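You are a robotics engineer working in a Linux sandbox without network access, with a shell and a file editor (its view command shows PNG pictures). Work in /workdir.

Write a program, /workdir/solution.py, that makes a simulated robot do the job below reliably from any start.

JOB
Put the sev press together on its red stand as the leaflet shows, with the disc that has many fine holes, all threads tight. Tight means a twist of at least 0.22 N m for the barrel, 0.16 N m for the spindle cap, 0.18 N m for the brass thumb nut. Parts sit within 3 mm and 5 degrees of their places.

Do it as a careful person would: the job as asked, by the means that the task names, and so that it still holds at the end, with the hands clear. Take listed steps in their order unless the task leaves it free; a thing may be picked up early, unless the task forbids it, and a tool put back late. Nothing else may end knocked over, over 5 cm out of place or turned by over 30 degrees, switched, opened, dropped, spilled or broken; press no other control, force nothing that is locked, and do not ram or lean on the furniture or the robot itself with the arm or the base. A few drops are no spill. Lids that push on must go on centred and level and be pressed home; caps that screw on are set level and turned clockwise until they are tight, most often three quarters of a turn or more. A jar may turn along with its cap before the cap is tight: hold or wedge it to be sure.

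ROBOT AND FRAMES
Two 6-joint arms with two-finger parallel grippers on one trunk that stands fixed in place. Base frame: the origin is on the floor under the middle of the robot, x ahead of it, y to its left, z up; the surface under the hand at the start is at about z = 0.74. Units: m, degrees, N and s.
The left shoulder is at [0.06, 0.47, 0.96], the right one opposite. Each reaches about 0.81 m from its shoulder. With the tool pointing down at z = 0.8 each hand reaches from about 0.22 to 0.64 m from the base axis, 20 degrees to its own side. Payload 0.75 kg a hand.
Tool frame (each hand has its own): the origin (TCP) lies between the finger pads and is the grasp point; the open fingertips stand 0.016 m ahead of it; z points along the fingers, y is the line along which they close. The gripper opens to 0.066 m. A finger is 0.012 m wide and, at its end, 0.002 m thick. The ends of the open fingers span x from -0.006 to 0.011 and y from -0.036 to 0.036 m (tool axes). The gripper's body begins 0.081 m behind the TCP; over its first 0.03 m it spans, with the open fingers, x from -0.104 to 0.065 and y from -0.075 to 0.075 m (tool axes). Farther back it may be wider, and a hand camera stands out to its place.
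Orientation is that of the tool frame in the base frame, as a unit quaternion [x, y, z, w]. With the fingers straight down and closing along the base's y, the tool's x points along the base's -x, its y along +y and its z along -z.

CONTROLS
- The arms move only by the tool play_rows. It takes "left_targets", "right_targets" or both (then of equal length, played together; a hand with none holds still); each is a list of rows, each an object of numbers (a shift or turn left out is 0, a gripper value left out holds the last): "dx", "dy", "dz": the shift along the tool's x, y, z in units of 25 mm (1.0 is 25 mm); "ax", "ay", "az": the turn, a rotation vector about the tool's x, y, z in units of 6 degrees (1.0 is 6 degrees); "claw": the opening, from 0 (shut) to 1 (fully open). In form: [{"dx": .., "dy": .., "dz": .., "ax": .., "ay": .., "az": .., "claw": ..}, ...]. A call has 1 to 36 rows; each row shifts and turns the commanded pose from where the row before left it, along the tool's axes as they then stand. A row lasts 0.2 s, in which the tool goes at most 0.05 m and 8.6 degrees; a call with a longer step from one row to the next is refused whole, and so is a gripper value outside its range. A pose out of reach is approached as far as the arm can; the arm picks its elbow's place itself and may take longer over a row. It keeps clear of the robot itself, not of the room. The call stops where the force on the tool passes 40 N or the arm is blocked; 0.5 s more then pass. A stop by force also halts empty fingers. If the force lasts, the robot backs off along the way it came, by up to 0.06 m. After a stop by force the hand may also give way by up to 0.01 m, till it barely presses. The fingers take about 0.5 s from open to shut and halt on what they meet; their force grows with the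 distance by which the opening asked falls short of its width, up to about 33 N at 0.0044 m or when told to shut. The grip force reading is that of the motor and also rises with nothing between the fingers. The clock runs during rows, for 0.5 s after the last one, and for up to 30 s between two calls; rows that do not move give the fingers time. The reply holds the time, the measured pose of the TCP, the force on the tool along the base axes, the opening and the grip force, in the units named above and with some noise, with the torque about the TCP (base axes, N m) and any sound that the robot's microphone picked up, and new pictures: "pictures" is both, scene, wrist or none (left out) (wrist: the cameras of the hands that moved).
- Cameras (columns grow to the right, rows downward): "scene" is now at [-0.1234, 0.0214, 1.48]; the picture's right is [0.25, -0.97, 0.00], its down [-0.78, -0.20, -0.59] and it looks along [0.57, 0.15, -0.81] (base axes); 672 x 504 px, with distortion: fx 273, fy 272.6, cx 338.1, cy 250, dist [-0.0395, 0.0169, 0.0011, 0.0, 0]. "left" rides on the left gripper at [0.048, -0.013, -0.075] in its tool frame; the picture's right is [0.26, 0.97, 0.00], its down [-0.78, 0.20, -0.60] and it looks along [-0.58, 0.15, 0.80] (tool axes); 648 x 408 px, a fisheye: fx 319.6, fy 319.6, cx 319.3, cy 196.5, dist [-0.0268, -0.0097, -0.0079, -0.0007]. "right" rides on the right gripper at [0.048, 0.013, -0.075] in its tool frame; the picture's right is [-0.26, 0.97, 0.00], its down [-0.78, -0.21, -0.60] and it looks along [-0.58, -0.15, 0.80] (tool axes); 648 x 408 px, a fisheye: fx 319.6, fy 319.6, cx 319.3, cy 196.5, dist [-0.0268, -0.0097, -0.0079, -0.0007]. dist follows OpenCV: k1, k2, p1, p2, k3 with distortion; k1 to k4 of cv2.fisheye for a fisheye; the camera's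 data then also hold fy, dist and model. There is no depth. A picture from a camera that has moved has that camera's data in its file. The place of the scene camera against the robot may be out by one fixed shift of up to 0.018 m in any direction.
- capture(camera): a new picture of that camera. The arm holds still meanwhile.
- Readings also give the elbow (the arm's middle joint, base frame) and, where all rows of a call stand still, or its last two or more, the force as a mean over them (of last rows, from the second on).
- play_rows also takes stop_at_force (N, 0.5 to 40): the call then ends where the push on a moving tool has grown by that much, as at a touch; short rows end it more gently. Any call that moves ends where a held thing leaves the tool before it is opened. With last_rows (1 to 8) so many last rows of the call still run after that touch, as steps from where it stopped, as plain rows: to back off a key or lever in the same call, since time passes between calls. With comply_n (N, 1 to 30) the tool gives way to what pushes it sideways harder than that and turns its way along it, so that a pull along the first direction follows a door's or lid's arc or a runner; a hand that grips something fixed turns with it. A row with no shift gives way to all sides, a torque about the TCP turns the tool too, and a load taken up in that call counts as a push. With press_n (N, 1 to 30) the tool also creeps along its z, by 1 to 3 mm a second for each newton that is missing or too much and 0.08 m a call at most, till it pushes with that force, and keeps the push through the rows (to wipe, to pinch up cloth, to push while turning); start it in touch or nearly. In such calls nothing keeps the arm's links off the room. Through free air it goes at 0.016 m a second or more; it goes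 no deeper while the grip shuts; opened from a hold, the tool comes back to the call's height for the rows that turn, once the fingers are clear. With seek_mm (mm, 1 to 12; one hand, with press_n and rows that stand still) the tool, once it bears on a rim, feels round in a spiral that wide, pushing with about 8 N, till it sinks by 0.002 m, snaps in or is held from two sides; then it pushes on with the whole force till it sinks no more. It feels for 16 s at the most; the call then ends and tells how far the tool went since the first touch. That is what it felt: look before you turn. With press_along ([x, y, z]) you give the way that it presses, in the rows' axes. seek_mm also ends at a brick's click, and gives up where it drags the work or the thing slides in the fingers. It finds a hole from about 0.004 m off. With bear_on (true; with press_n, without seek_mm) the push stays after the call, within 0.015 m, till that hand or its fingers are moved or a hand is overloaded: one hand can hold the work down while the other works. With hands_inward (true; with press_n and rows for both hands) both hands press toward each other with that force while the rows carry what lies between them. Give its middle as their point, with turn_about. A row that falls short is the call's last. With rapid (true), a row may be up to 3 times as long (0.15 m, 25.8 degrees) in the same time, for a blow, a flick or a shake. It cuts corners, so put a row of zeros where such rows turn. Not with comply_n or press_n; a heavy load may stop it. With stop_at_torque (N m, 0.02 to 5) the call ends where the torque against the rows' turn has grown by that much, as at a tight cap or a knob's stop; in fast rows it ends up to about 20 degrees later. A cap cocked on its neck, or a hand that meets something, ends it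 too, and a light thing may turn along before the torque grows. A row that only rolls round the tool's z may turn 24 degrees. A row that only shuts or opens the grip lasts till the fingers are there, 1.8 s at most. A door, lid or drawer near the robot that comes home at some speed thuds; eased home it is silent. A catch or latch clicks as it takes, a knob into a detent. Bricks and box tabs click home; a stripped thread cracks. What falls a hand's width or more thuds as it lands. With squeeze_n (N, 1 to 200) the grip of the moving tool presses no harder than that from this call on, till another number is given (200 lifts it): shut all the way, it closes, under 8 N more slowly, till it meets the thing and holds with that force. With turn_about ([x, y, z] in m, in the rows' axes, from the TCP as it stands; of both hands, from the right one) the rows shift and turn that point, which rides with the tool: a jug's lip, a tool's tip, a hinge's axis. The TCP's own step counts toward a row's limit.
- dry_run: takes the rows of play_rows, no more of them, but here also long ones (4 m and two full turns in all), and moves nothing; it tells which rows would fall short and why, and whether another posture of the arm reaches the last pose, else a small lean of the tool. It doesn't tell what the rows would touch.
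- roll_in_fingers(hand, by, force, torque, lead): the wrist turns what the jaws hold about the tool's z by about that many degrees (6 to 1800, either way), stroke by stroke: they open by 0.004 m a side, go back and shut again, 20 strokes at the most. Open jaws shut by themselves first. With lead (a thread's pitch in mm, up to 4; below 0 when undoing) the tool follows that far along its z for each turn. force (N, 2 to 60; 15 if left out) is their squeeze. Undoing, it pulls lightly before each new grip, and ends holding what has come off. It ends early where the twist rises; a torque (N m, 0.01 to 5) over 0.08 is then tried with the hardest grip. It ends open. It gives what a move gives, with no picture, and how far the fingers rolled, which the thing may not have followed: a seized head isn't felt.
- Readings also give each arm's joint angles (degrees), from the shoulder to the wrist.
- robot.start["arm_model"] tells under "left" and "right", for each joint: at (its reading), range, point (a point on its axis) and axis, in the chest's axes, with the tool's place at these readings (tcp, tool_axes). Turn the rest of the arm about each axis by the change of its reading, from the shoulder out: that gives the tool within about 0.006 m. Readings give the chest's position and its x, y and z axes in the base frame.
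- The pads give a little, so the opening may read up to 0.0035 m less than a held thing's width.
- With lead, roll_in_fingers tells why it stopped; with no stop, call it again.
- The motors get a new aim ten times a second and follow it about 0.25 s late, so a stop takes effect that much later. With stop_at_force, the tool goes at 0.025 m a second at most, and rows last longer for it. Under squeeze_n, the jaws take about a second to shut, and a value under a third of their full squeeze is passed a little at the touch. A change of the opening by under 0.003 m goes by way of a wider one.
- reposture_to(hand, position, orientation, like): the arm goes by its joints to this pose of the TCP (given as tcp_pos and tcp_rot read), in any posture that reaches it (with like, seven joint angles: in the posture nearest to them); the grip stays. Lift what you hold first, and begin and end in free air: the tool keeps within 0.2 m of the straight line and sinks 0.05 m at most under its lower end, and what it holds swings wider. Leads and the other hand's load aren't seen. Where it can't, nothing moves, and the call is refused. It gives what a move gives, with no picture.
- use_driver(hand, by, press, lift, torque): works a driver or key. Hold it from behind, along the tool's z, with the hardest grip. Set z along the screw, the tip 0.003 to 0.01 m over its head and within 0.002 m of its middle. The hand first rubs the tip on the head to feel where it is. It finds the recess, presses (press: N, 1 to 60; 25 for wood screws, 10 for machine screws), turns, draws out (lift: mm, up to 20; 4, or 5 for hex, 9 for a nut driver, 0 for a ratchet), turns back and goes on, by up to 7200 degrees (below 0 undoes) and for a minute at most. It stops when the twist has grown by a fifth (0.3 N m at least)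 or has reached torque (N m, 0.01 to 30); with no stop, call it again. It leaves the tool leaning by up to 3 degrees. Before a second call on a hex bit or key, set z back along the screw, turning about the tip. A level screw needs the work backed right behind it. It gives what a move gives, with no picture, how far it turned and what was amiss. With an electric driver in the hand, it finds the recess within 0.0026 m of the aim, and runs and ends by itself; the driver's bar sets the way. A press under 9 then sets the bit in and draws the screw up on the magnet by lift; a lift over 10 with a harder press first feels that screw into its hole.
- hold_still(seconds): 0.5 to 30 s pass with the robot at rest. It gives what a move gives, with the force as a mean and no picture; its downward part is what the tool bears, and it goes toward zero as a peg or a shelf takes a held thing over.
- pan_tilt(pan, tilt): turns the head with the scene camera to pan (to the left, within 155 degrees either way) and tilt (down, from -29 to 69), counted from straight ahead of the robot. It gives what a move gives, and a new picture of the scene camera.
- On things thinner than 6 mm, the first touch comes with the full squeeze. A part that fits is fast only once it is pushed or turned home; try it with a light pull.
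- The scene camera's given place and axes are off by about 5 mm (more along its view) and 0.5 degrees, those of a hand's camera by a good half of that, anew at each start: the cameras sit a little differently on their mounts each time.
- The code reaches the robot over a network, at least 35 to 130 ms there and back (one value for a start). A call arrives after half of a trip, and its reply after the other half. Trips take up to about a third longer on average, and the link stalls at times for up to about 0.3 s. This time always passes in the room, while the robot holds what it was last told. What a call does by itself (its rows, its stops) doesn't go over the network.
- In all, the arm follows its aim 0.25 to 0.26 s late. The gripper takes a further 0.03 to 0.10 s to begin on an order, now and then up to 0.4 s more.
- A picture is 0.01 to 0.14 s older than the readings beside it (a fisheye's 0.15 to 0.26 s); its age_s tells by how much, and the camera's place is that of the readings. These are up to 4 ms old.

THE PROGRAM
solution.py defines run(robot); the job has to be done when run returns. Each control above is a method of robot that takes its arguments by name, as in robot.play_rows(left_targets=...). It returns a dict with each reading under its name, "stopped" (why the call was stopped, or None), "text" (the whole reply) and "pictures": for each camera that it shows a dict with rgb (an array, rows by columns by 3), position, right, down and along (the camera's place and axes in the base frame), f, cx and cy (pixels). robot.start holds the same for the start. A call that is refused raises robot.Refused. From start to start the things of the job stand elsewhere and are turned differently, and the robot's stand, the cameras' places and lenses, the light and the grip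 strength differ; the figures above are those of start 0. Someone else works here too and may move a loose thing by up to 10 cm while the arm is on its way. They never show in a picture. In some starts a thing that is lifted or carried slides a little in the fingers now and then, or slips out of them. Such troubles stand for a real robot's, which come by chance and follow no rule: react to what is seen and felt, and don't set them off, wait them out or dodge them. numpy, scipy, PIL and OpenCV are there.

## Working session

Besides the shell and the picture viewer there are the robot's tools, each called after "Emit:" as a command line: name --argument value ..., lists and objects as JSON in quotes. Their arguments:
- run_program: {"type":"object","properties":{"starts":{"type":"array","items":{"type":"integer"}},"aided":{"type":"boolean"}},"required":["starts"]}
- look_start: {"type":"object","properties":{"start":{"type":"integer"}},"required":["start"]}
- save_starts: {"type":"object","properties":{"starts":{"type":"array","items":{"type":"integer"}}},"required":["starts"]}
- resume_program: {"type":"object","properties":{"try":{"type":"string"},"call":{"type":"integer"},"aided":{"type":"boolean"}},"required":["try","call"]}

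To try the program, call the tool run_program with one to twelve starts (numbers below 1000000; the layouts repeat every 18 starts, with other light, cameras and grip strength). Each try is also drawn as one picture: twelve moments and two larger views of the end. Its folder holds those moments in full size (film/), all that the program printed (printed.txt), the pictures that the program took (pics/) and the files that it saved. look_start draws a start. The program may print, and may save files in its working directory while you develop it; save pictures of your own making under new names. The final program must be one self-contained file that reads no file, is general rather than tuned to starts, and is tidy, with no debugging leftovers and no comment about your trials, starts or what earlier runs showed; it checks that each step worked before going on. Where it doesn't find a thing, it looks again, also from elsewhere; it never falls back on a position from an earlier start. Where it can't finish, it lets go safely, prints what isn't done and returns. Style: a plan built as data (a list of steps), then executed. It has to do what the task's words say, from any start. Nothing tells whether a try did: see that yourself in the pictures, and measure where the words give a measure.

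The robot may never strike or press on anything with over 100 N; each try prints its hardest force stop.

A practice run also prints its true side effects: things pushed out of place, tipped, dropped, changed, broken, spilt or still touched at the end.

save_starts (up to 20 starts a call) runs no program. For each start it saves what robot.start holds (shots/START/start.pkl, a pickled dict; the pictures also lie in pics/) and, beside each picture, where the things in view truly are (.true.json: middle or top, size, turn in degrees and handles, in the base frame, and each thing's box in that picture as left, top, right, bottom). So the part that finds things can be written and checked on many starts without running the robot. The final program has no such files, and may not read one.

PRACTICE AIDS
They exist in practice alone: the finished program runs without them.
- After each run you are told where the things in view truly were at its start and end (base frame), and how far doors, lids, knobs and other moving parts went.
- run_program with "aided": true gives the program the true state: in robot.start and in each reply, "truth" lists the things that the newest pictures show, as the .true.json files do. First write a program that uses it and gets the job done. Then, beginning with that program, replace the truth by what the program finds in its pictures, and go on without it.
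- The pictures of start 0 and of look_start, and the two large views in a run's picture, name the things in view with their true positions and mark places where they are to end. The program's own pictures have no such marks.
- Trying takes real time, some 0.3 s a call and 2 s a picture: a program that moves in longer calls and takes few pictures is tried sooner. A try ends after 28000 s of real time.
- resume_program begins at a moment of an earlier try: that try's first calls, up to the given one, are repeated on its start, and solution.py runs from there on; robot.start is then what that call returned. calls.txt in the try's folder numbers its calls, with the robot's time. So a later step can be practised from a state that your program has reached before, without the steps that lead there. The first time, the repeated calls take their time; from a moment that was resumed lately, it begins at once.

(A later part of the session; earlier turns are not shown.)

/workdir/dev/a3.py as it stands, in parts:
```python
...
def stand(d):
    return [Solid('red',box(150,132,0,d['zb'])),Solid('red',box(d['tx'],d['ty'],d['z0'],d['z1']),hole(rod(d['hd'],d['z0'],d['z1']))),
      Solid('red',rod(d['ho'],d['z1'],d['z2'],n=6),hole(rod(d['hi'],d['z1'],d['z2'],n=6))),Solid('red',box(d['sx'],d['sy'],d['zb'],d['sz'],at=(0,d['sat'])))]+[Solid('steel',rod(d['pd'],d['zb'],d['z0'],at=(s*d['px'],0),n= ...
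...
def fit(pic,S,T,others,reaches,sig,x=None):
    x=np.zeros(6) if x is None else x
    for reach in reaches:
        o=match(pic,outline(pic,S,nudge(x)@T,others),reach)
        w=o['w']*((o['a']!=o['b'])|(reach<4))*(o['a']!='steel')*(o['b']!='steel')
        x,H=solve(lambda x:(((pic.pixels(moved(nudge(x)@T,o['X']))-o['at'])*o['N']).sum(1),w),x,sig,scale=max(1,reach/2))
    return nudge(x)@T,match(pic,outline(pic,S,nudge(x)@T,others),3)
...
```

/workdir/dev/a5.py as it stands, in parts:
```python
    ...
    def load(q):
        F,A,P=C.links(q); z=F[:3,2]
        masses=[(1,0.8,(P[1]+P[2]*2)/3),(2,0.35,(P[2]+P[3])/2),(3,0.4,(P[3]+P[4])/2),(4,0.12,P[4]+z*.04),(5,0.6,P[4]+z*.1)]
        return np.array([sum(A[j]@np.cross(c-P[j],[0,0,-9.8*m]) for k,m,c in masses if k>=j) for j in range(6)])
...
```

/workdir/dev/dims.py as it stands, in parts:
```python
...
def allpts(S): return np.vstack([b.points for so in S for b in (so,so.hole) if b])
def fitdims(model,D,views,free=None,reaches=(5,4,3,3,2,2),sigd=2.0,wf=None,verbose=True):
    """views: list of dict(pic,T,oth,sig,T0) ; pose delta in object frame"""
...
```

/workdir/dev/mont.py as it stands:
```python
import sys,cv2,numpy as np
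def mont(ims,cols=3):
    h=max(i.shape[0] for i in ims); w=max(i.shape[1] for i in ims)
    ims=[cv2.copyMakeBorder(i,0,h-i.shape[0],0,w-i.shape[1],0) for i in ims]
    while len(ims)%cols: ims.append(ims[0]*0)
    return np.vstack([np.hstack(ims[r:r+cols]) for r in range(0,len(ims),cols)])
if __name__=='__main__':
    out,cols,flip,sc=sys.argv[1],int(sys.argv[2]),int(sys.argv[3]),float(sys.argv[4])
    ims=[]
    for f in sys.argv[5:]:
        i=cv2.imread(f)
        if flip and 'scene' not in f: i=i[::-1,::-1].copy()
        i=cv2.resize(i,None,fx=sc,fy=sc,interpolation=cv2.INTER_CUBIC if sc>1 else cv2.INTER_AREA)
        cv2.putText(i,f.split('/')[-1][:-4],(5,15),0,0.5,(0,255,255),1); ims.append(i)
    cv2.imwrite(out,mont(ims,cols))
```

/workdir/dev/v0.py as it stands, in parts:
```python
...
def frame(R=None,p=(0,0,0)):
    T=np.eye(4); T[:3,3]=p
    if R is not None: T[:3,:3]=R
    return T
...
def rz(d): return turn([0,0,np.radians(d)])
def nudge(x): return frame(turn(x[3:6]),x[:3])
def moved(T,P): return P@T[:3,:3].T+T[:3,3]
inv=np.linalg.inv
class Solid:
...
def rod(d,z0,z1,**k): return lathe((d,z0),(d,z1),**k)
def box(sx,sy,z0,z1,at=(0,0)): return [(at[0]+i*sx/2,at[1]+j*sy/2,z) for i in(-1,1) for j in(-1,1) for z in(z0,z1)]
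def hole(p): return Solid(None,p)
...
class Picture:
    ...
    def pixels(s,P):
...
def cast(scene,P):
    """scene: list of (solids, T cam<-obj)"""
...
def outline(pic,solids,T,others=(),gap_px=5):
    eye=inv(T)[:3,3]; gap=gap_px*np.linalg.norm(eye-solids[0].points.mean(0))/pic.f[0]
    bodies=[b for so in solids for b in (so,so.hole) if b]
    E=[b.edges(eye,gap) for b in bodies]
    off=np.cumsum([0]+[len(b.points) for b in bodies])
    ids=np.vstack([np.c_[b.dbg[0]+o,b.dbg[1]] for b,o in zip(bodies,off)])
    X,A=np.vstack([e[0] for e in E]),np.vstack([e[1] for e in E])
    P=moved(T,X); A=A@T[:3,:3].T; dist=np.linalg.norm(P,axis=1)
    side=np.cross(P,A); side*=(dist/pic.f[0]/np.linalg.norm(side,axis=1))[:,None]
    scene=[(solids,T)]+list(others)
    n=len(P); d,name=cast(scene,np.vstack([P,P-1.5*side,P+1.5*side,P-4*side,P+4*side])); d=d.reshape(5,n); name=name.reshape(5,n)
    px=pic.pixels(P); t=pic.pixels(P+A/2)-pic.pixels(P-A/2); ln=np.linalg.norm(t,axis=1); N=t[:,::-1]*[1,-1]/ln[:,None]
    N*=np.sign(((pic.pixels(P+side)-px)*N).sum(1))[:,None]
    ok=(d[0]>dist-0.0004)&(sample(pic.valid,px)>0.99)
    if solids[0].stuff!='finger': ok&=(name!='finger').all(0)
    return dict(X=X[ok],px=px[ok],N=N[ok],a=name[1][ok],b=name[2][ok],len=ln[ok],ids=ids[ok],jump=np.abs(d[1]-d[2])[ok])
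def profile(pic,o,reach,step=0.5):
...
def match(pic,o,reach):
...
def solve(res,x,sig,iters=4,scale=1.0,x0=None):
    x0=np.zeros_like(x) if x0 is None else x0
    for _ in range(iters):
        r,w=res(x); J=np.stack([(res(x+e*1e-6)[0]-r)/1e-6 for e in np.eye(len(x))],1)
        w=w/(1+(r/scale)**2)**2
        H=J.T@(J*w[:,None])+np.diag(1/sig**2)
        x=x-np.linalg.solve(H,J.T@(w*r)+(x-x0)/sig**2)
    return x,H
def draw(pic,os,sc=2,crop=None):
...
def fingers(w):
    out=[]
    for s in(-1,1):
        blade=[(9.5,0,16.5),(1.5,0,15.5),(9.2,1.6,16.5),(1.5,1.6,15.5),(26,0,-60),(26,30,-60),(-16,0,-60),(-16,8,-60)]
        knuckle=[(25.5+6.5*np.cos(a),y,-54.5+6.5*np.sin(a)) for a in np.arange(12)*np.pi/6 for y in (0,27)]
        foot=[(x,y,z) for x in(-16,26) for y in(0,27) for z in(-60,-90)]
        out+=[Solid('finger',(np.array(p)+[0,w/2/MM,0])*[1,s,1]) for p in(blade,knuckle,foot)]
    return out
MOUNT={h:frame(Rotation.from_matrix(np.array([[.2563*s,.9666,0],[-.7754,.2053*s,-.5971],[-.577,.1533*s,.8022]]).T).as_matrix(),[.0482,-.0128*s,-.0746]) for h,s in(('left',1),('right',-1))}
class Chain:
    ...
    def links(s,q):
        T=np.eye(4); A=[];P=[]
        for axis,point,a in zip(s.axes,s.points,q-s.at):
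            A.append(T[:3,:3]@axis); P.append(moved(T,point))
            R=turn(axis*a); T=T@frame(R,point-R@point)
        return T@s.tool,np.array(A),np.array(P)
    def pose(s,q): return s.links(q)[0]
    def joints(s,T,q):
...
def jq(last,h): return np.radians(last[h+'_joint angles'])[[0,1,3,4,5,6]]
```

```bash
cd /workdir; python3 - <<'E'
import re
s=open('dev/v0.py').read()
s=s.replace("""    return dict(X=X[ok]""","""    rim=(name[1]!=name[2])|(np.abs(d[1]-d[2])>0.012)
    apart=px[:,None]-px[None]
    twin=(np.abs(N@N.T)>0.9)&(np.linalg.norm(apart,axis=2)<5.5)&(np.linalg.norm(np.cross(P[:,None]-P[None],A[:,None]/np.linalg.norm(A,axis=1)[:,None,None]),axis=2)>0.001)&ok[None]
    ok&=rim|~twin.any(1)
    ok&=~(twin&(name[1]!=name[2])[:,None]&(np.where((name[1]=='')[:,None],1,-1)*(apart*N[:,None]).sum(2)>0)&((name[1]=='')|(name[2]==''))[:,None]).any(1)
    return dict(X=X[ok]""")
open('dev/v0.py','w').write(s)
E
cat > dev/a4.py <<'E'
import sys; sys.path.insert(0,'dev')
from a3 import *
from dims import *
Ts=pickle.load(open('dev/standT.pkl','rb'))
oth=[(fingers(0.062),inv(MOUNT['left']))]
V={}
st,log=pickle.load(open(f'runs/004_start7/log.pkl','rb'))
t=[t for t in st['truth'] if t['name']=='press stand'][0]
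W=frame(rz(t['yaw']),[*t['centre'][:2],0.74]); X=[]
for tag,c,r,last in log:
    if tag!='stand': continue
    pic=Picture(r['pictures'][c]); T,o=fit(pic,stand(D),inv(pic.read)@W,oth,[40,30,20,10,6,4,3],np.r_[[.005]*3,[.05]*3]); X.append(dict(pic=pic,T=T,oth=oth,sig=np.ones(6)))
fr=[k for k in D if k not in('tx',)]
wf=lambda o:np.where(o['a']!=o['b'],1,0.3)
D=fitdims(stand,dict(D),X,fr,wf=wf)
for s in Ts:
    st,log=pickle.load(open(f'runs/005_start{s}/log.pkl','rb'))
    V[s]=[dict(pic=Picture(r['pictures'][c]),T=T,oth=oth,sig=np.ones(6)) for (tag,c,r,last),T in zip(log,Ts[s])]
    fitdims(stand,dict(D),V[s],fr,wf=wf)
D=fitdims(stand,dict(D),sum(V.values(),X),fr,wf=wf)
pickle.dump({s:[(v['T'],v['H'],v['pic'].read) for v in V[s]] for s in V},open('dev/standT2.pkl','wb'))
cv2.imwrite('pics/m.png',mont([draw(v['pic'],[v['o']],3,(900,620)) for v in [X[1],X[3],X[4],X[5]]],2))
E
export OPENBLAS_NUM_THREADS=1; time python3 dev/a4.py; python3 dev/a5.py | grep off
```

```text
rms 0.27 {'zb': 4.91, 'ty': 83.52, 'z0': 57.91, 'z1': 63.97, 'hd': 45.42, 'ho': 68.47, 'hi': 65.32, 'z2': 70.16, 'sx': 60.37, 'sy': 7.45, 'sz': 15.22, 'sat': 53.46, 'pd': 13.98, 'px': 63.23}
rms 0.281 {'zb': 14.72, 'ty': 83.83, 'z0': 64.96, 'z1': 70.73, 'hd': 45.32, 'ho': 69.07, 'hi': 63.89, 'z2': 76.3, 'sx': 60.08, 'sy': 8.97, 'sz': 22.08, 'sat': 53.06, 'pd': 16.05, 'px': 62.91}
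rms 0.281 {'zb': 13.44, 'ty': 84.07, 'z0': 63.83, 'z1': 69.5, 'hd': 45.42, 'ho': 69.2, 'hi': 66.43, 'z2': 75.07, 'sx': 59.37, 'sy': 8.86, 'sz': 19.84, 'sat': 53.38, 'pd': 16.49, 'px': 63.9}
rms 0.329 {'zb': 10.3, 'ty': 83.65, 'z0': 60.49, 'z1': 67.02, 'hd': 46.07, 'ho': 69.84, 'hi': 63.47, 'z2': 71.38, 'sx': 61.64, 'sy': 10.12, 'sz': 15.89, 'sat': 54.45, 'pd': 16.17, 'px': 63.34}
rms 0.311 {'zb': 10.79, 'ty': 83.38, 'z0': 60.4, 'z1': 66.81, 'hd': 45.85, 'ho': 70.13, 'hi': 64.42, 'z2': 72.2, 'sx': 60.95, 'sy': 6.92, 'sz': 16.01, 'sat': 52.89, 'pd': 14.49, 'px': 63.86}
7 off [ 0.42 -2.72 -0.32  1.05 -2.59 -0.61] flex deg/Nm [-0.    0.25  0.59  0.52  0.03 -0.02] mount [ 1.9 -4.2 -4.3] [-0.85 -0.36 -0.28] resid [0.2  0.25 0.13 0.19 0.23 0.15] 1.5122557317075669
5 off [ 0.07 -1.93 -1.63 -0.42 -0.02  5.27] flex deg/Nm [ 0.    0.11  0.75  0.07  0.58 -0.04] mount [ 1.1 -3.7 -4. ] [-1.12  0.05 -0.04] resid [0.16 0.16 0.1  0.13 0.16 0.15] 1.3243741211677826
10 off [-0.87 -3.24 -0.35  3.51 -1.82 -0.69] flex deg/Nm [ 0.    0.25  0.68  0.25  0.67 -0.01] mount [ 2.2 -1.5  1.7] [-1.15  0.27  0.19] resid [0.16 0.22 0.1  0.13 0.26 0.15] 1.4133070194717858
real	2m53.462s
user	2m40.479s
sys	0m11.475s
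```

View /workdir/pics/m.png

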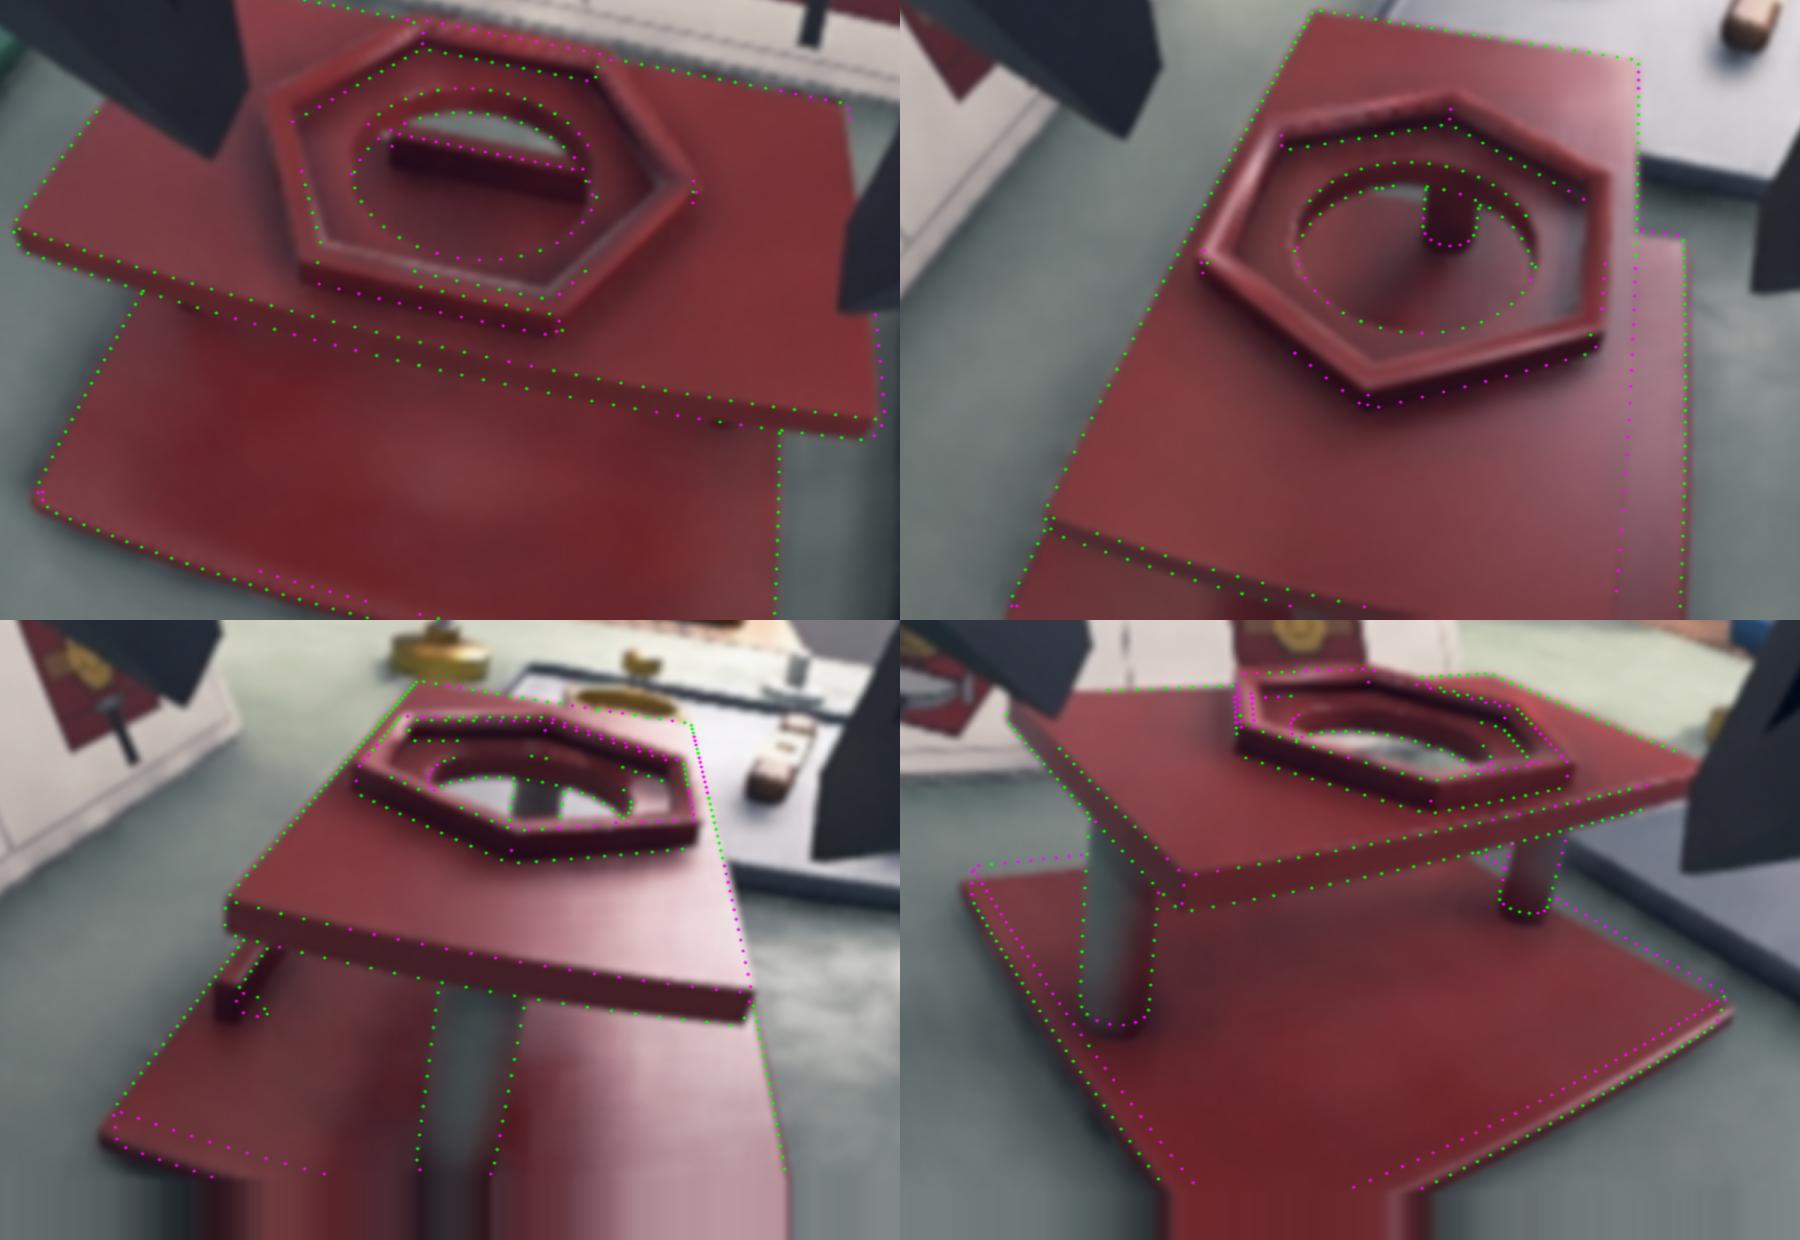

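```bash
cd /workdir; cat > dev/ba.py <<'E'
import sys; sys.path.insert(0,'dev')
from v0 import *
def rays(px,k,f,c):
    p=(px-c)/f; r=np.linalg.norm(p,axis=1); t=r.copy()
    for _ in range(8):
        q=t*t; t=r/(1+q*(k[0]+q*(k[1]+q*(k[2]+q*k[3]))))
    return np.c_[p/r[:,None]*np.sin(t)[:,None],np.cos(t)]
def load(C,q):
    F,A,P=C.links(q); z=F[:3,2]
    masses=[(1,0.8,(P[1]+P[2]*2)/3),(2,0.35,(P[2]+P[3])/2),(3,0.4,(P[3]+P[4])/2),(4,0.12,P[4]+z*.04),(5,0.6,P[4]+z*.1)]
    return np.array([sum(A[j]@np.cross(c-P[j],[0,0,-9.8*m]) for k,m,c in masses if k>=j) for j in range(6)])
def ba(st,log,h,intr=True):
    log=[l for l in log if l[1]==h and l[0]!='finger']
    C=Chain(st['arm_model'][h]); M=MOUNT[h]; pics=[Picture(l[2]['pictures'][h]) for l in log]; p0=pics[0]
    Q=np.array([C.joints(p.read@inv(M),jq(l[3],h)) for p,l in zip(pics,log)]); G=np.array([load(C,q) for q in Q]); n=len(Q)
    y,x=np.mgrid[:408:4,:648:4]; d,_=cast([(fingers(0.064),inv(M))],rays(np.c_[x.ravel(),y.ravel()],p0.k,p0.f,p0.c))
    mask=cv2.erode((cv2.resize((d.reshape(x.shape)>1).astype(np.uint8),(648,408))*p0.valid).astype(np.uint8),np.ones((41,41)))*255
    sift=cv2.SIFT_create(1500,contrastThreshold=0.015,enable_precise_upscale=True); F=[]
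    for p in pics:
        k,d=sift.detectAndCompute(cv2.cvtColor(p.shot['rgb'],cv2.COLOR_RGB2GRAY),mask); keep=[i for i,a in enumerate(k) if a.size<9]
        F.append((np.array([k[i].pt for i in keep]),np.sqrt(d[keep]/d[keep].sum(1)[:,None])))
    I=[];J=[];A=[];B=[]
    for i in range(n):
        for j in range(i):
            if np.linalg.norm(pics[i].read[:3,3]-pics[j].read[:3,3])<0.002: continue
            S=F[i][1]@F[j][1].T; k=S.argmax(1); s=np.sort(S,1); ok=(1-s[:,-1])<0.5*(1-s[:,-2])
            if ok.sum()<6: continue
            A.append(F[i][0][ok]);B.append(F[j][0][k[ok]]);I+=[i]*ok.sum();J+=[j]*ok.sum()
    A=np.vstack(A);B=np.vstack(B);I=np.array(I);J=np.array(J)
    def cams(x): return np.array([C.pose(q+x[:6]+x[6:12]*g+b)@M@nudge(x[12:18]) for q,g,b in zip(Q,G,x[22:].reshape(-1,6))])
    def res(x):
        T=cams(x); a=(p0.k+[x[21],0,0,0],p0.f*(1+x[18]),p0.c+x[19:21]*320)
        u=np.einsum('nij,nj->ni',T[I,:3,:3],rays(A,*a)); v=np.einsum('nij,nj->ni',T[J,:3,:3],rays(B,*a)); t=T[I,:3,3]-T[J,:3,3]
        nu,nv=np.cross(t,u),np.cross(t,v)
        return 320*(nu*v).sum(1)/np.sqrt((nu*nu).sum(1)+(nv*nv).sum(1))
    x=np.zeros(22+6*n)
    for sc,sb in [(20,1e-4),(10,1e-4),(5,1e-4),(3,.001),(2,.002),(1,.002),(1,.002),(1,.002),(1,.002)]:
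        sig=np.r_[1e-6,[.05]*5,[.02]*6,[.003]*3,[.005]*3,np.ones(4)*(.02 if intr else 1e-7),np.ones(6*n)*sb]
        r=res(x); Jm=np.zeros((len(r),len(x)),np.float64)
        for k in range(28):
            e=np.zeros(len(x))
            if k<22: e[k]=1e-6; Jm[:,k]=(res(x+e)-r)/1e-6
        for k in range(22,len(x)):
            e=np.zeros(len(x)); e[k]=1e-6
            if sb>1e-4 and sc>=2: Jm[:,k]=(res(x+e)-r)/1e-6
        if sc<2: Jm[:,22:]=Jb
        Jb=Jm[:,22:]
        w=1/(1+(r/sc)**2)**2/sc**2
        H=Jm.T@(Jm*w[:,None])+np.diag(1/sig**2); x-=np.linalg.solve(H,Jm.T@(w*r)+x/sig**2)
    sd=np.sqrt(np.diag(inv(H))); Bk=np.degrees(x[22:].reshape(-1,6))
    print(h,len(r),'inl',(abs(r)<1).mean().round(2),np.median(abs(r)).round(2),'off',np.degrees(x[:6]).round(2),np.degrees(sd[:6]).round(2),'flex',np.degrees(x[6:12]).round(2),np.degrees(sd[6:12]).round(2),'\n  mount',(x[12:15]*1e3).round(1),np.degrees(x[15:18]).round(2),'intr',x[18:22],sd[18:22],'resid',Bk.std(0).round(2))
    return dict(x=x,cams=cams(x),Q=Q,G=G)
if __name__=='__main__':
    out={}
    for s in (7,5,10):
        st,log=pickle.load(open(f'runs/005_start{s}/log.pkl','rb'))
        if s==7: log=[l for l in log if l[0]!='finger']+pickle.load(open(f'runs/004_start7/log.pkl','rb'))[1]
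        out[s]=ba(st,log,'left')
    pickle.dump(out,open('dev/ba.pkl','wb'))
E
time python3 dev/ba.py
```

```text
left 99930 inl 0.66 0.31 off [-0.    0.94 -0.72  1.89 -1.73 -1.5 ] [0.   0.15 0.18 0.05 0.05 0.29] flex [0.   0.   0.13 1.05 0.29 0.  ] [1.15 0.01 0.06 0.22 0.14 1.15] 
  mount [ 1.4 -1.1  1.3] [ 0.22 -0.21 -0.15] intr [ 0.0168  0.0004  0.0014 -0.004 ] [0.0009 0.0008 0.001  0.0004] resid [0.12 0.09 0.08 0.1  0.09 0.08]
left 57832 inl 0.69 0.29 off [-0.   -0.25  0.11 -0.19  0.85  5.32] [0.   0.33 0.55 0.1  0.13 0.29] flex [ 0.    0.03  0.04  0.43 -0.82 -0.01] [1.15 0.02 0.17 0.47 0.26 1.15] 
  mount [ 0.3  2.5 -3.6] [-0.3   0.08 -0.01] intr [ 0.018  -0.0033  0.0048 -0.0018] [0.0014 0.0011 0.0016 0.0006] resid [0.03 0.04 0.04 0.04 0.04 0.04]
left 55668 inl 0.69 0.29 off [ 0.    0.06 -0.28  3.7  -0.77 -0.6 ] [0.   0.35 0.56 0.1  0.13 0.29] flex [ 0.    0.01  0.02 -0.42 -0.23 -0.01] [1.15 0.02 0.17 0.49 0.25 1.15] 
  mount [1.9 2.9 4.8] [-0.31  0.28  0.19] intr [ 0.0152  0.0016  0.0038 -0.0027] [0.0014 0.0011 0.0015 0.0005] resid [0.03 0.03 0.03 0.04 0.03 0.04]
real	1m36.591s
user	1m47.404s
sys	0m2.305s
```

```bash
cd /workdir; python3 - <<'E'
s=open('dev/ba.py').read()
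s=s.replace("x[6:12]*g+b)","np.r_[0,x[7:11],0]*g+b)").replace("a=(p0.k+[x[21],0,0,0],p0.f*(1+x[18]),","a=(p0.k+[x[21],x[11],0,0],p0.f*(1+x[18]+np.array([0,x[6]])),")
s=s.replace("'intr',x[18:22],sd[18:22]","'intr',x[[18,6,19,20,21,11]],sd[[18,6,19,20,21,11]]")
s=s[:s.index("if __name__")]+'''if __name__=='__main__':
    out={}
    for s in (7,5,10):
        st,log=pickle.load(open(f'runs/005_start{s}/log.pkl','rb'))
        out[s]=ba(st,log,'left')
    st,log=pickle.load(open(f'runs/004_start7/log.pkl','rb'))
    out['l']=ba(st,log,'left'); out['r']=ba(st,log,'right')
    st,log=pickle.load(open(f'runs/003_start4/log.pkl','rb')); ba(st,log,'left')
    pickle.dump(out,open('dev/ba.pkl','wb'))
'''
open('dev/ba.py','w').write(s)
E
time python3 dev/ba.py
```

```text
left 71544 inl 0.71 0.25 off [-0.   -0.13 -0.72  1.72 -1.47 -1.5 ] [0.   0.32 0.5  0.09 0.13 0.29] flex [ 0.03  0.01  0.08 -0.49 -0.14  0.03] [0.02 0.02 0.15 0.48 0.24 0.07] 
  mount [ 1.4 -0.1  0.4] [ 0.11 -0.19 -0.14] intr [ 0.0163  0.0005  0.0004  0.0021 -0.004   0.0005] [0.0012 0.0003 0.001  0.0015 0.0014 0.0012] resid [0.04 0.04 0.04 0.04 0.05 0.05]
left 57832 inl 0.69 0.29 off [-0.   -0.26  0.08 -0.2   0.83  5.29] [0.   0.33 0.55 0.1  0.13 0.29] flex [ 0.05  0.02  0.06  0.43 -0.88  0.1 ] [0.02 0.02 0.17 0.47 0.26 0.07] 
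  mount [ 0.3  2.4 -3.7] [-0.41  0.07 -0.02] intr [ 0.0196  0.0008 -0.0037  0.0066 -0.0037  0.0017] [0.0014 0.0003 0.0011 0.0018 0.0015 0.0013] resid [0.03 0.04 0.04 0.04 0.04 0.04]
left 55668 inl 0.69 0.29 off [-0.    0.06 -0.27  3.7  -0.76 -0.6 ] [0.   0.35 0.56 0.1  0.13 0.29] flex [-0.02  0.01  0.01 -0.39 -0.23 -0.01] [0.02 0.02 0.17 0.49 0.25 0.07] 
  mount [1.9 3.  4.8] [-0.27  0.27  0.19] intr [ 0.0148 -0.0003  0.0016  0.0031 -0.0025 -0.0002] [0.0015 0.0003 0.0011 0.0017 0.0015 0.0013] resid [0.03 0.03 0.03 0.04 0.03 0.04]
left 4574 inl 0.35 7.37 off [ 0.    1.65 -0.85  2.1  -1.48 -1.64] [0.   0.35 0.37 0.11 0.11 0.32] flex [-0.28 -0.05 -0.08  2.11  0.71 -0.03] [0.17 0.03 0.15 0.57 0.3  0.35] 
  mount [ 1.8 -3.   2.7] [ 0.27 -0.29 -0.22] intr [ 0.0175 -0.0048  0.0026  0.0004 -0.0049 -0.0005] [0.0042 0.003  0.0033 0.0033 0.0061 0.0061] resid [0.13 0.07 0.06 0.1  0.07 0.08]
right 1680 inl 0.65 0.36 off [-0.   -3.44  2.2  -1.71  1.01 -4.76] [0.   1.01 0.78 0.15 0.17 0.43] flex [ 1.36  0.12  0.19  0.95  0.82 -0.11] [0.56 0.07 0.27 1.06 0.49 0.66] 
  mount [-0.5 -0.5 -3.9] [-0.05 -0.05 -0.09] intr [ 0.0131  0.0238 -0.0042  0.0002  0.0028 -0.0019] [0.0073 0.0098 0.0078 0.0086 0.0095 0.0116] resid [0.06 0.06 0.05 0.05 0.03 0.04]Traceback (most recent call last):
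  File "/workdir/dev/ba.py", line 60, in <module>
    st,log=pickle.load(open(f'runs/003_start4/log.pkl','rb')); ba(st,log,'left')
                                                               ~~^^^^^^^^^^^^^^^
  File "/workdir/dev/ba.py", line 15, in ba
    Q=np.array([C.joints(p.read@inv(M),jq(l[3],h)) for p,l in zip(pics,log)]); G=np.array([load(C,q) for q in Q]); n=len(Q)
ValueError: setting an array element with a sequence. The requested array has an inhomogeneous shape after 1 dimensions. The detected shape was (10,) + inhomogeneous part.

real	1m14.914s
user	1m24.141s
sys	0m4.083s
```

```bash
cd /workdir; python3 - <<'E'
s=open('dev/v0.py').read()
i=s.index("    rim=(name[1]"); j=s.index("    return dict(X=X[ok]")
s=s[:i]+"""    rim=(name[1]!=name[2])|(np.abs(d[1]-d[2])>0.012)
    ok&=rim|((name[3]==name[4])&(np.abs(d[3]-d[4])<0.02))
"""+s[j:]
s=s.replace("P-1.5*side,P+1.5*side","P-.15*side,P+.15*side")
s+='''
def slab(sx,sy,z0,z1,r,at=(0,0)):
    return [p for a in np.radians([0,30,60,90]) for p in box(sx-2*r*(1-np.cos(a)),sy-2*r*(1-np.cos(a)),z0+r-r*np.sin(a),z1-r+r*np.sin(a),at)]
'''
open('dev/v0.py','w').write(s)
E
cat > dev/a6.py <<'E'
import sys; sys.path.insert(0,'dev')
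from a3 import *
from dims import *
def stand(d):
    return [Solid('red',slab(d['bx'],d['by'],0,d['zb'],d['r'])),Solid('red',box(d['tx'],d['ty'],d['z0'],d['z1']),hole(rod(d['hd'],d['z0'],d['z1']))),
      Solid('red',rod(d['ho'],d['z1'],d['z2'],n=6),hole(rod(d['hi'],d['z1'],d['z2'],n=6))),Solid('red',box(d['sx'],d['sy'],d['zb'],d['sz'],at=(0,d['sat'])))]+[Solid('steel',rod(d['pd'],d['zb'],d['z0'],at=(s*d['px'],0),n=16)) for s in(-1,1)]
D=dict(bx=150,by=132,r=2,zb=6,tx=150,ty=84,z0=60,z1=66,hd=45.5,ho=69,hi=62,z2=72,sx=60,sy=6,sz=16,sat=54,pd=14,px=63)
Ts=pickle.load(open('dev/standT2.pkl','rb')); BA=None
oth=[(fingers(0.062),inv(MOUNT['left']))]; M=MOUNT['left']
G=[]
for s,x0 in [(7,[0,-.13,-.6,1.72,-1.47,-1.5]),(5,[0,-.2,.1,-.2,.83,5.3]),(10,[-.8,0,-.3,3.7,-.76,-.6])]:
    st,log=pickle.load(open(f'runs/005_start{s}/log.pkl','rb')); log=[l for l in log if l[0]=='stand'][::2]
    if s==7: log+=[l for l in pickle.load(open(f'runs/004_start7/log.pkl','rb'))[1] if l[0]=='stand']
    t=[t for t in st['truth'] if t['name']=='press stand'][0]
    W=frame(rz(t['yaw']),[*t['centre'][:2],0.74]); C=Chain(st['arm_model']['left'])
    pics=[Picture(l[2]['pictures']['left']) for l in log]
    G.append(dict(W=W,C=C,pics=pics,Q=[C.joints(p.read@inv(M),jq(l[3],'left')) for p,l in zip(pics,log)],x=np.r_[np.radians(x0),np.zeros(9),.017]))
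def TT(g,q,x): return inv(g['C'].pose(q+x[:6])@M@nudge(x[6:12]))@g['W']@nudge([x[12],x[13],0,0,0,x[14]])
sig=np.r_[[.05]*6,[.003]*3,[.005]*3,.0004,.0004,.005,.05]
for reach,free in [(20,[]),(10,[]),(5,[]),(3,[])]+[(3,[k for k in D if k not in('tx','r')])]*5:
    S=stand(D); P0=allpts(S); dP=[(allpts(stand({**D,k:D[k]+0.01}))-P0)/0.01 for k in free]
    H=np.eye(len(free)); gg=np.zeros(len(free)); keep=[]
    for g in G:
        A=np.diag(1/sig**2); a=g['x']/sig**2; B=np.zeros((16,len(free))); g['o']=[]; rs=[]
        for pic,q in zip(g['pics'],g['Q']):
            def f(x,X):
                pic.f=np.ones(2)*319.6*(1+x[15]); return ((pic.pixels(moved(TT(g,q,x),X))-o['at'])*o['N']).sum(1)
            x=g['x']; pic.f=np.ones(2)*319.6*(1+x[15]); o=match(pic,outline(pic,S,TT(g,q,x),oth),reach); g['o'].append(o)
            r=f(x,o['X']); i,j,u=o['ids'].T; i=i.astype(int); j=j.astype(int); u=u[:,None]
            Jp=np.stack([(f(x+e*1e-6,o['X'])-r)/1e-6 for e in np.eye(16)],1)
            Jd=np.array([(f(x,o['X']+(d[i]*(1-u)+d[j]*u)*0.01)-r)/0.01 for d in dP]).reshape(len(free),len(r)).T
            w=o['w']/(1+(r/max(1,reach/3))**2)**2*np.where(o['a']!=o['b'],1,0.3*(reach<4)); rs.append(np.sqrt((w*r*r).sum()/w.sum()))
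            A+=Jp.T@(Jp*w[:,None]); B+=Jp.T@(Jd*w[:,None]); a+=Jp.T@(w*r); H+=Jd.T@(Jd*w[:,None]); gg+=Jd.T@(w*r)
        H-=B.T@np.linalg.solve(A,B); gg-=B.T@np.linalg.solve(A,a); keep.append((A,B,a)); g['rms']=np.mean(rs)
    dd=-np.linalg.solve(H,gg) if free else np.zeros(0)
    for k,d in zip(free,dd): D[k]+=d
    for g,(A,B,a) in zip(G,keep): g['x']=g['x']-np.linalg.solve(A,a+B@dd)
    if reach==3:
      if not free or 1:
        out=['%.3f'%g['rms']+' off %s mount %s %s f %.4f'%(np.degrees(g['x'][:6]).round(2),(g['x'][6:9]*1e3).round(1),np.degrees(g['x'][9:12]).round(2),g['x'][15]) for g in G]
        if not free: print('\n'.join(out))
print({k:round(float(D[k]),2) for k in D}); print('\n'.join(out))
g=G[0]
cv2.imwrite('pics/m.png',mont([draw(g['pics'][k],[g['o'][k]],2.4,(720,500)) for k in (-5,-3,-2,-1)],2))
E
time python3 dev/a6.py
```

```text
0.543 off [-0.11  0.29 -0.24  1.79 -1.62 -1.13] mount [ 1.5 -0.1 -4.1] [-0.23 -0.33 -0.25] f 0.0077
0.528 off [ 0.01 -1.22  0.7  -0.35  0.12  6.41] mount [-3.5 -0.4 -5.9] [-0.25  0.67  0.45] f 0.0186
0.529 off [-1.17 -1.1   0.72  3.88 -1.15 -0.53] mount [ 1.   1.7 -2.2] [-0.19  0.32  0.23] f 0.0294
{'bx': 154.29, 'by': 136.53, 'r': 2.0, 'zb': 6.18, 'tx': 150.0, 'ty': 83.27, 'z0': 59.9, 'z1': 65.5, 'hd': 45.07, 'ho': 70.14, 'hi': 62.44, 'z2': 71.13, 'sx': 60.38, 'sy': 7.14, 'sz': 13.73, 'sat': 56.03, 'pd': 13.69, 'px': 64.23}
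0.483 off [-0.16  0.43 -0.27  1.88 -1.66 -1.4 ] mount [1.1 0.2 0.6] [-0.27 -0.29 -0.21] f -0.0225
0.424 off [ 0.05 -0.35  0.14 -0.36  0.46  6.18] mount [-2.1  1.6 -1.4] [-0.34  0.43  0.26] f -0.0184
0.492 off [-1.15 -0.56  0.42  3.89 -0.94 -0.46] mount [1.8 3.  2.7] [-0.35  0.15  0.1 ] f -0.0071
real	0m13.240s
user	0m22.837s
sys	0m0.665s
```

```bash
cd /workdir; sed -i "s/0,d\['zb'\],d\['r'\]))/0,d['zb'],d['r'],at=(0,d['bat'])))/; s/^D=dict(bx=150/D=dict(bat=0,bx=150/; s/not in('tx','r')/not in('bx','by','r')/; s/.0004,.0004,.005,.05\]/.004,.004,.005,.05]/" dev/a6.py; sed -i "s/for k in (-5,-3,-2,-1)\],2/for k in (-5,-3,-2,-1,3,8)],3/; s/2.4,(720,500)/2.2,(660,480)/" dev/a6.py;  python3 dev/a6.py | tail -4
```

```text
{'bat': -0.05, 'bx': 150.0, 'by': 132.0, 'r': 2.0, 'zb': 7.67, 'tx': 144.85, 'ty': 80.55, 'z0': 59.12, 'z1': 65.14, 'hd': 44.02, 'ho': 68.5, 'hi': 60.58, 'z2': 70.22, 'sx': 59.17, 'sy': 8.3, 'sz': 14.98, 'sat': 53.9, 'pd': 13.68, 'px': 61.66}
0.397 off [-0.69  0.44 -0.47  1.82 -1.74 -1.55] mount [ 1.  -0.5  3.9] [ 0.14 -0.25 -0.18] f -0.0030
0.385 off [ 0.3  -0.23  0.07 -0.28  0.51  6.08] mount [-1.1  1.  -0.3] [-0.13  0.31  0.17] f 0.0024
0.409 off [-1.57 -0.25  0.02  3.81 -0.93 -0.85] mount [1.9 2.1 6.4] [-0.14  0.17  0.12] f 0.0066
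```

View /workdir/pics/m.png

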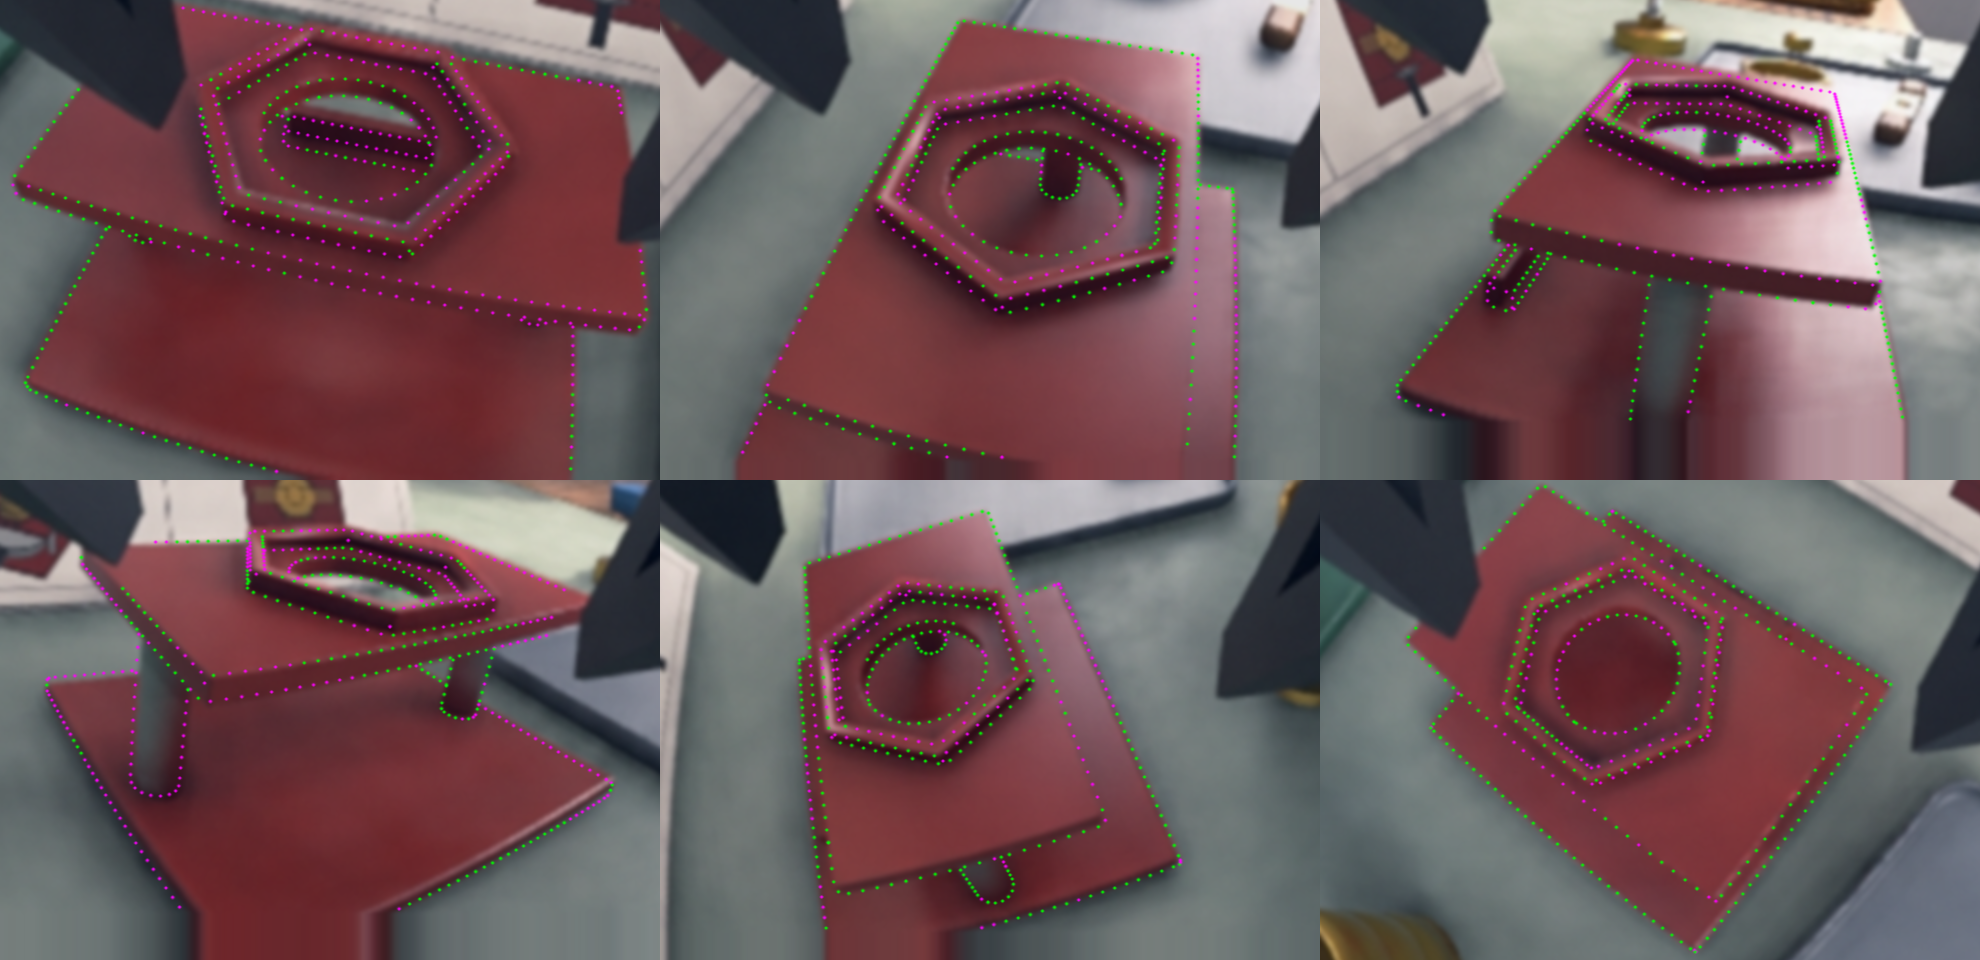

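```bash
cd /workdir; sed -i "s/.004,.004,.005,.05\]/.0005,.0005,.005,1e-5]/; s/np.zeros(9),.017/np.zeros(9),.0/; s/tx=150,ty=84/tx=144,ty=80/; s/hd=45.5,ho=69,hi=62/hd=44,ho=68,hi=60.5/;s/px=63/px=62/" dev/a6.py; python3 dev/a6.py;  sed -i 's/return 320\*(nu/return 320*(1+x[18])*(nu/' dev/ba.py; python3 -c "
import sys; sys.path.insert(0,'dev')
from ba import *
for s in (7,5):
    st,log=pickle.load(open(f'runs/005_start{s}/log.pkl','rb')); ba(st,log,'left');  ba(st,log,'left',False)
"
```

```text
0.443 off [-0.16  0.38 -0.41  1.79 -1.66 -1.52] mount [1.7 0.2 3.4] [ 0.27 -0.34 -0.25] f -0.0000
0.448 off [ 0.04  0.08 -0.24 -0.35  0.66  6.09] mount [-1.3  2.5 -0. ] [0.1  0.32 0.18] f 0.0000
0.454 off [-1.16 -0.17 -0.04  3.79 -0.8  -0.63] mount [2.5 3.2 8. ] [0.02 0.07 0.04] f 0.0000
{'bat': -0.09, 'bx': 150.0, 'by': 132.0, 'r': 2.0, 'zb': 6.75, 'tx': 144.2, 'ty': 79.95, 'z0': 58.19, 'z1': 64.28, 'hd': 43.77, 'ho': 68.72, 'hi': 59.96, 'z2': 70.33, 'sx': 59.34, 'sy': 5.41, 'sz': 15.44, 'sat': 55.43, 'pd': 13.55, 'px': 61.45}
0.384 off [-0.19  0.42 -0.29  1.83 -1.78 -1.33] mount [ 1.3 -0.9  3.9] [ 0.13 -0.29 -0.21] f -0.0000
0.364 off [ 0.    0.15 -0.14 -0.26  0.61  6.01] mount [-0.7  1.2  0.1] [-0.16  0.24  0.11] f -0.0000
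0.378 off [-1.17 -0.15  0.11  3.82 -0.92 -0.52] mount [2.4 1.7 8.5] [-0.24  0.09  0.05] f 0.0000
left 71544 inl 0.71 0.25 off [ 0.   -0.54 -0.36  1.69 -1.47 -1.63] [0.   0.31 0.48 0.1  0.12 0.29] flex [-0.01 -0.02 -0.14 -1.21  0.26 -0.02] [0.02 0.02 0.15 0.48 0.24 0.06] 
  mount [ 1.1 -0.5  4.6] [ 0.12 -0.18 -0.12] intr [-0.0002 -0.0003 -0.0004  0.0006  0.0004 -0.0004] [0.0012 0.0003 0.0009 0.0014 0.0013 0.0011] resid [0.03 0.04 0.04 0.04 0.04 0.04]
left 71544 inl 0.71 0.25 off [ 0.   -0.41 -0.36  1.72 -1.49 -1.6 ] [0.   0.32 0.57 0.1  0.13 0.29] flex [-0.02 -0.02 -0.13 -1.05  0.16 -0.01] [0.02 0.02 0.18 0.48 0.25 0.02] 
  mount [ 1.2 -0.5  4.5] [ 0.15 -0.19 -0.14] intr [ 0.     -0.0003 -0.      0.      0.     -0.0002] [0.     0.0003 0.     0.     0.     0.0003] resid [0.03 0.03 0.03 0.04 0.04 0.04]
left 57832 inl 0.69 0.29 off [-0.   -0.55  0.17 -0.23  0.91  5.33] [0.   0.33 0.57 0.1  0.13 0.29] flex [-0.    0.   -0.07 -0.03 -0.3   0.02] [0.02 0.02 0.18 0.48 0.26 0.07] 
  mount [ 0.3  1.9 -0.1] [-0.3   0.06 -0.02] intr [ 0.0046 -0.0001 -0.0032  0.003  -0.0002  0.0003] [0.0013 0.0003 0.001  0.0017 0.0014 0.0012] resid [0.02 0.03 0.03 0.03 0.04 0.03]
left 57832 inl 0.69 0.29 off [-0.   -0.6  -0.03 -0.21  0.92  5.44] [0.   0.32 0.56 0.1  0.13 0.29] flex [-0.03  0.   -0.03 -0.12 -0.22  0.  ] [0.02 0.02 0.18 0.48 0.25 0.02] 
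  mount [0.5 1.7 0.8] [-0.16  0.16  0.04] intr [ 0.     -0.0005 -0.      0.      0.      0.    ] [0.     0.0003 0.     0.     0.     0.0004] resid [0.02 0.03 0.03 0.03 0.04 0.03]
```

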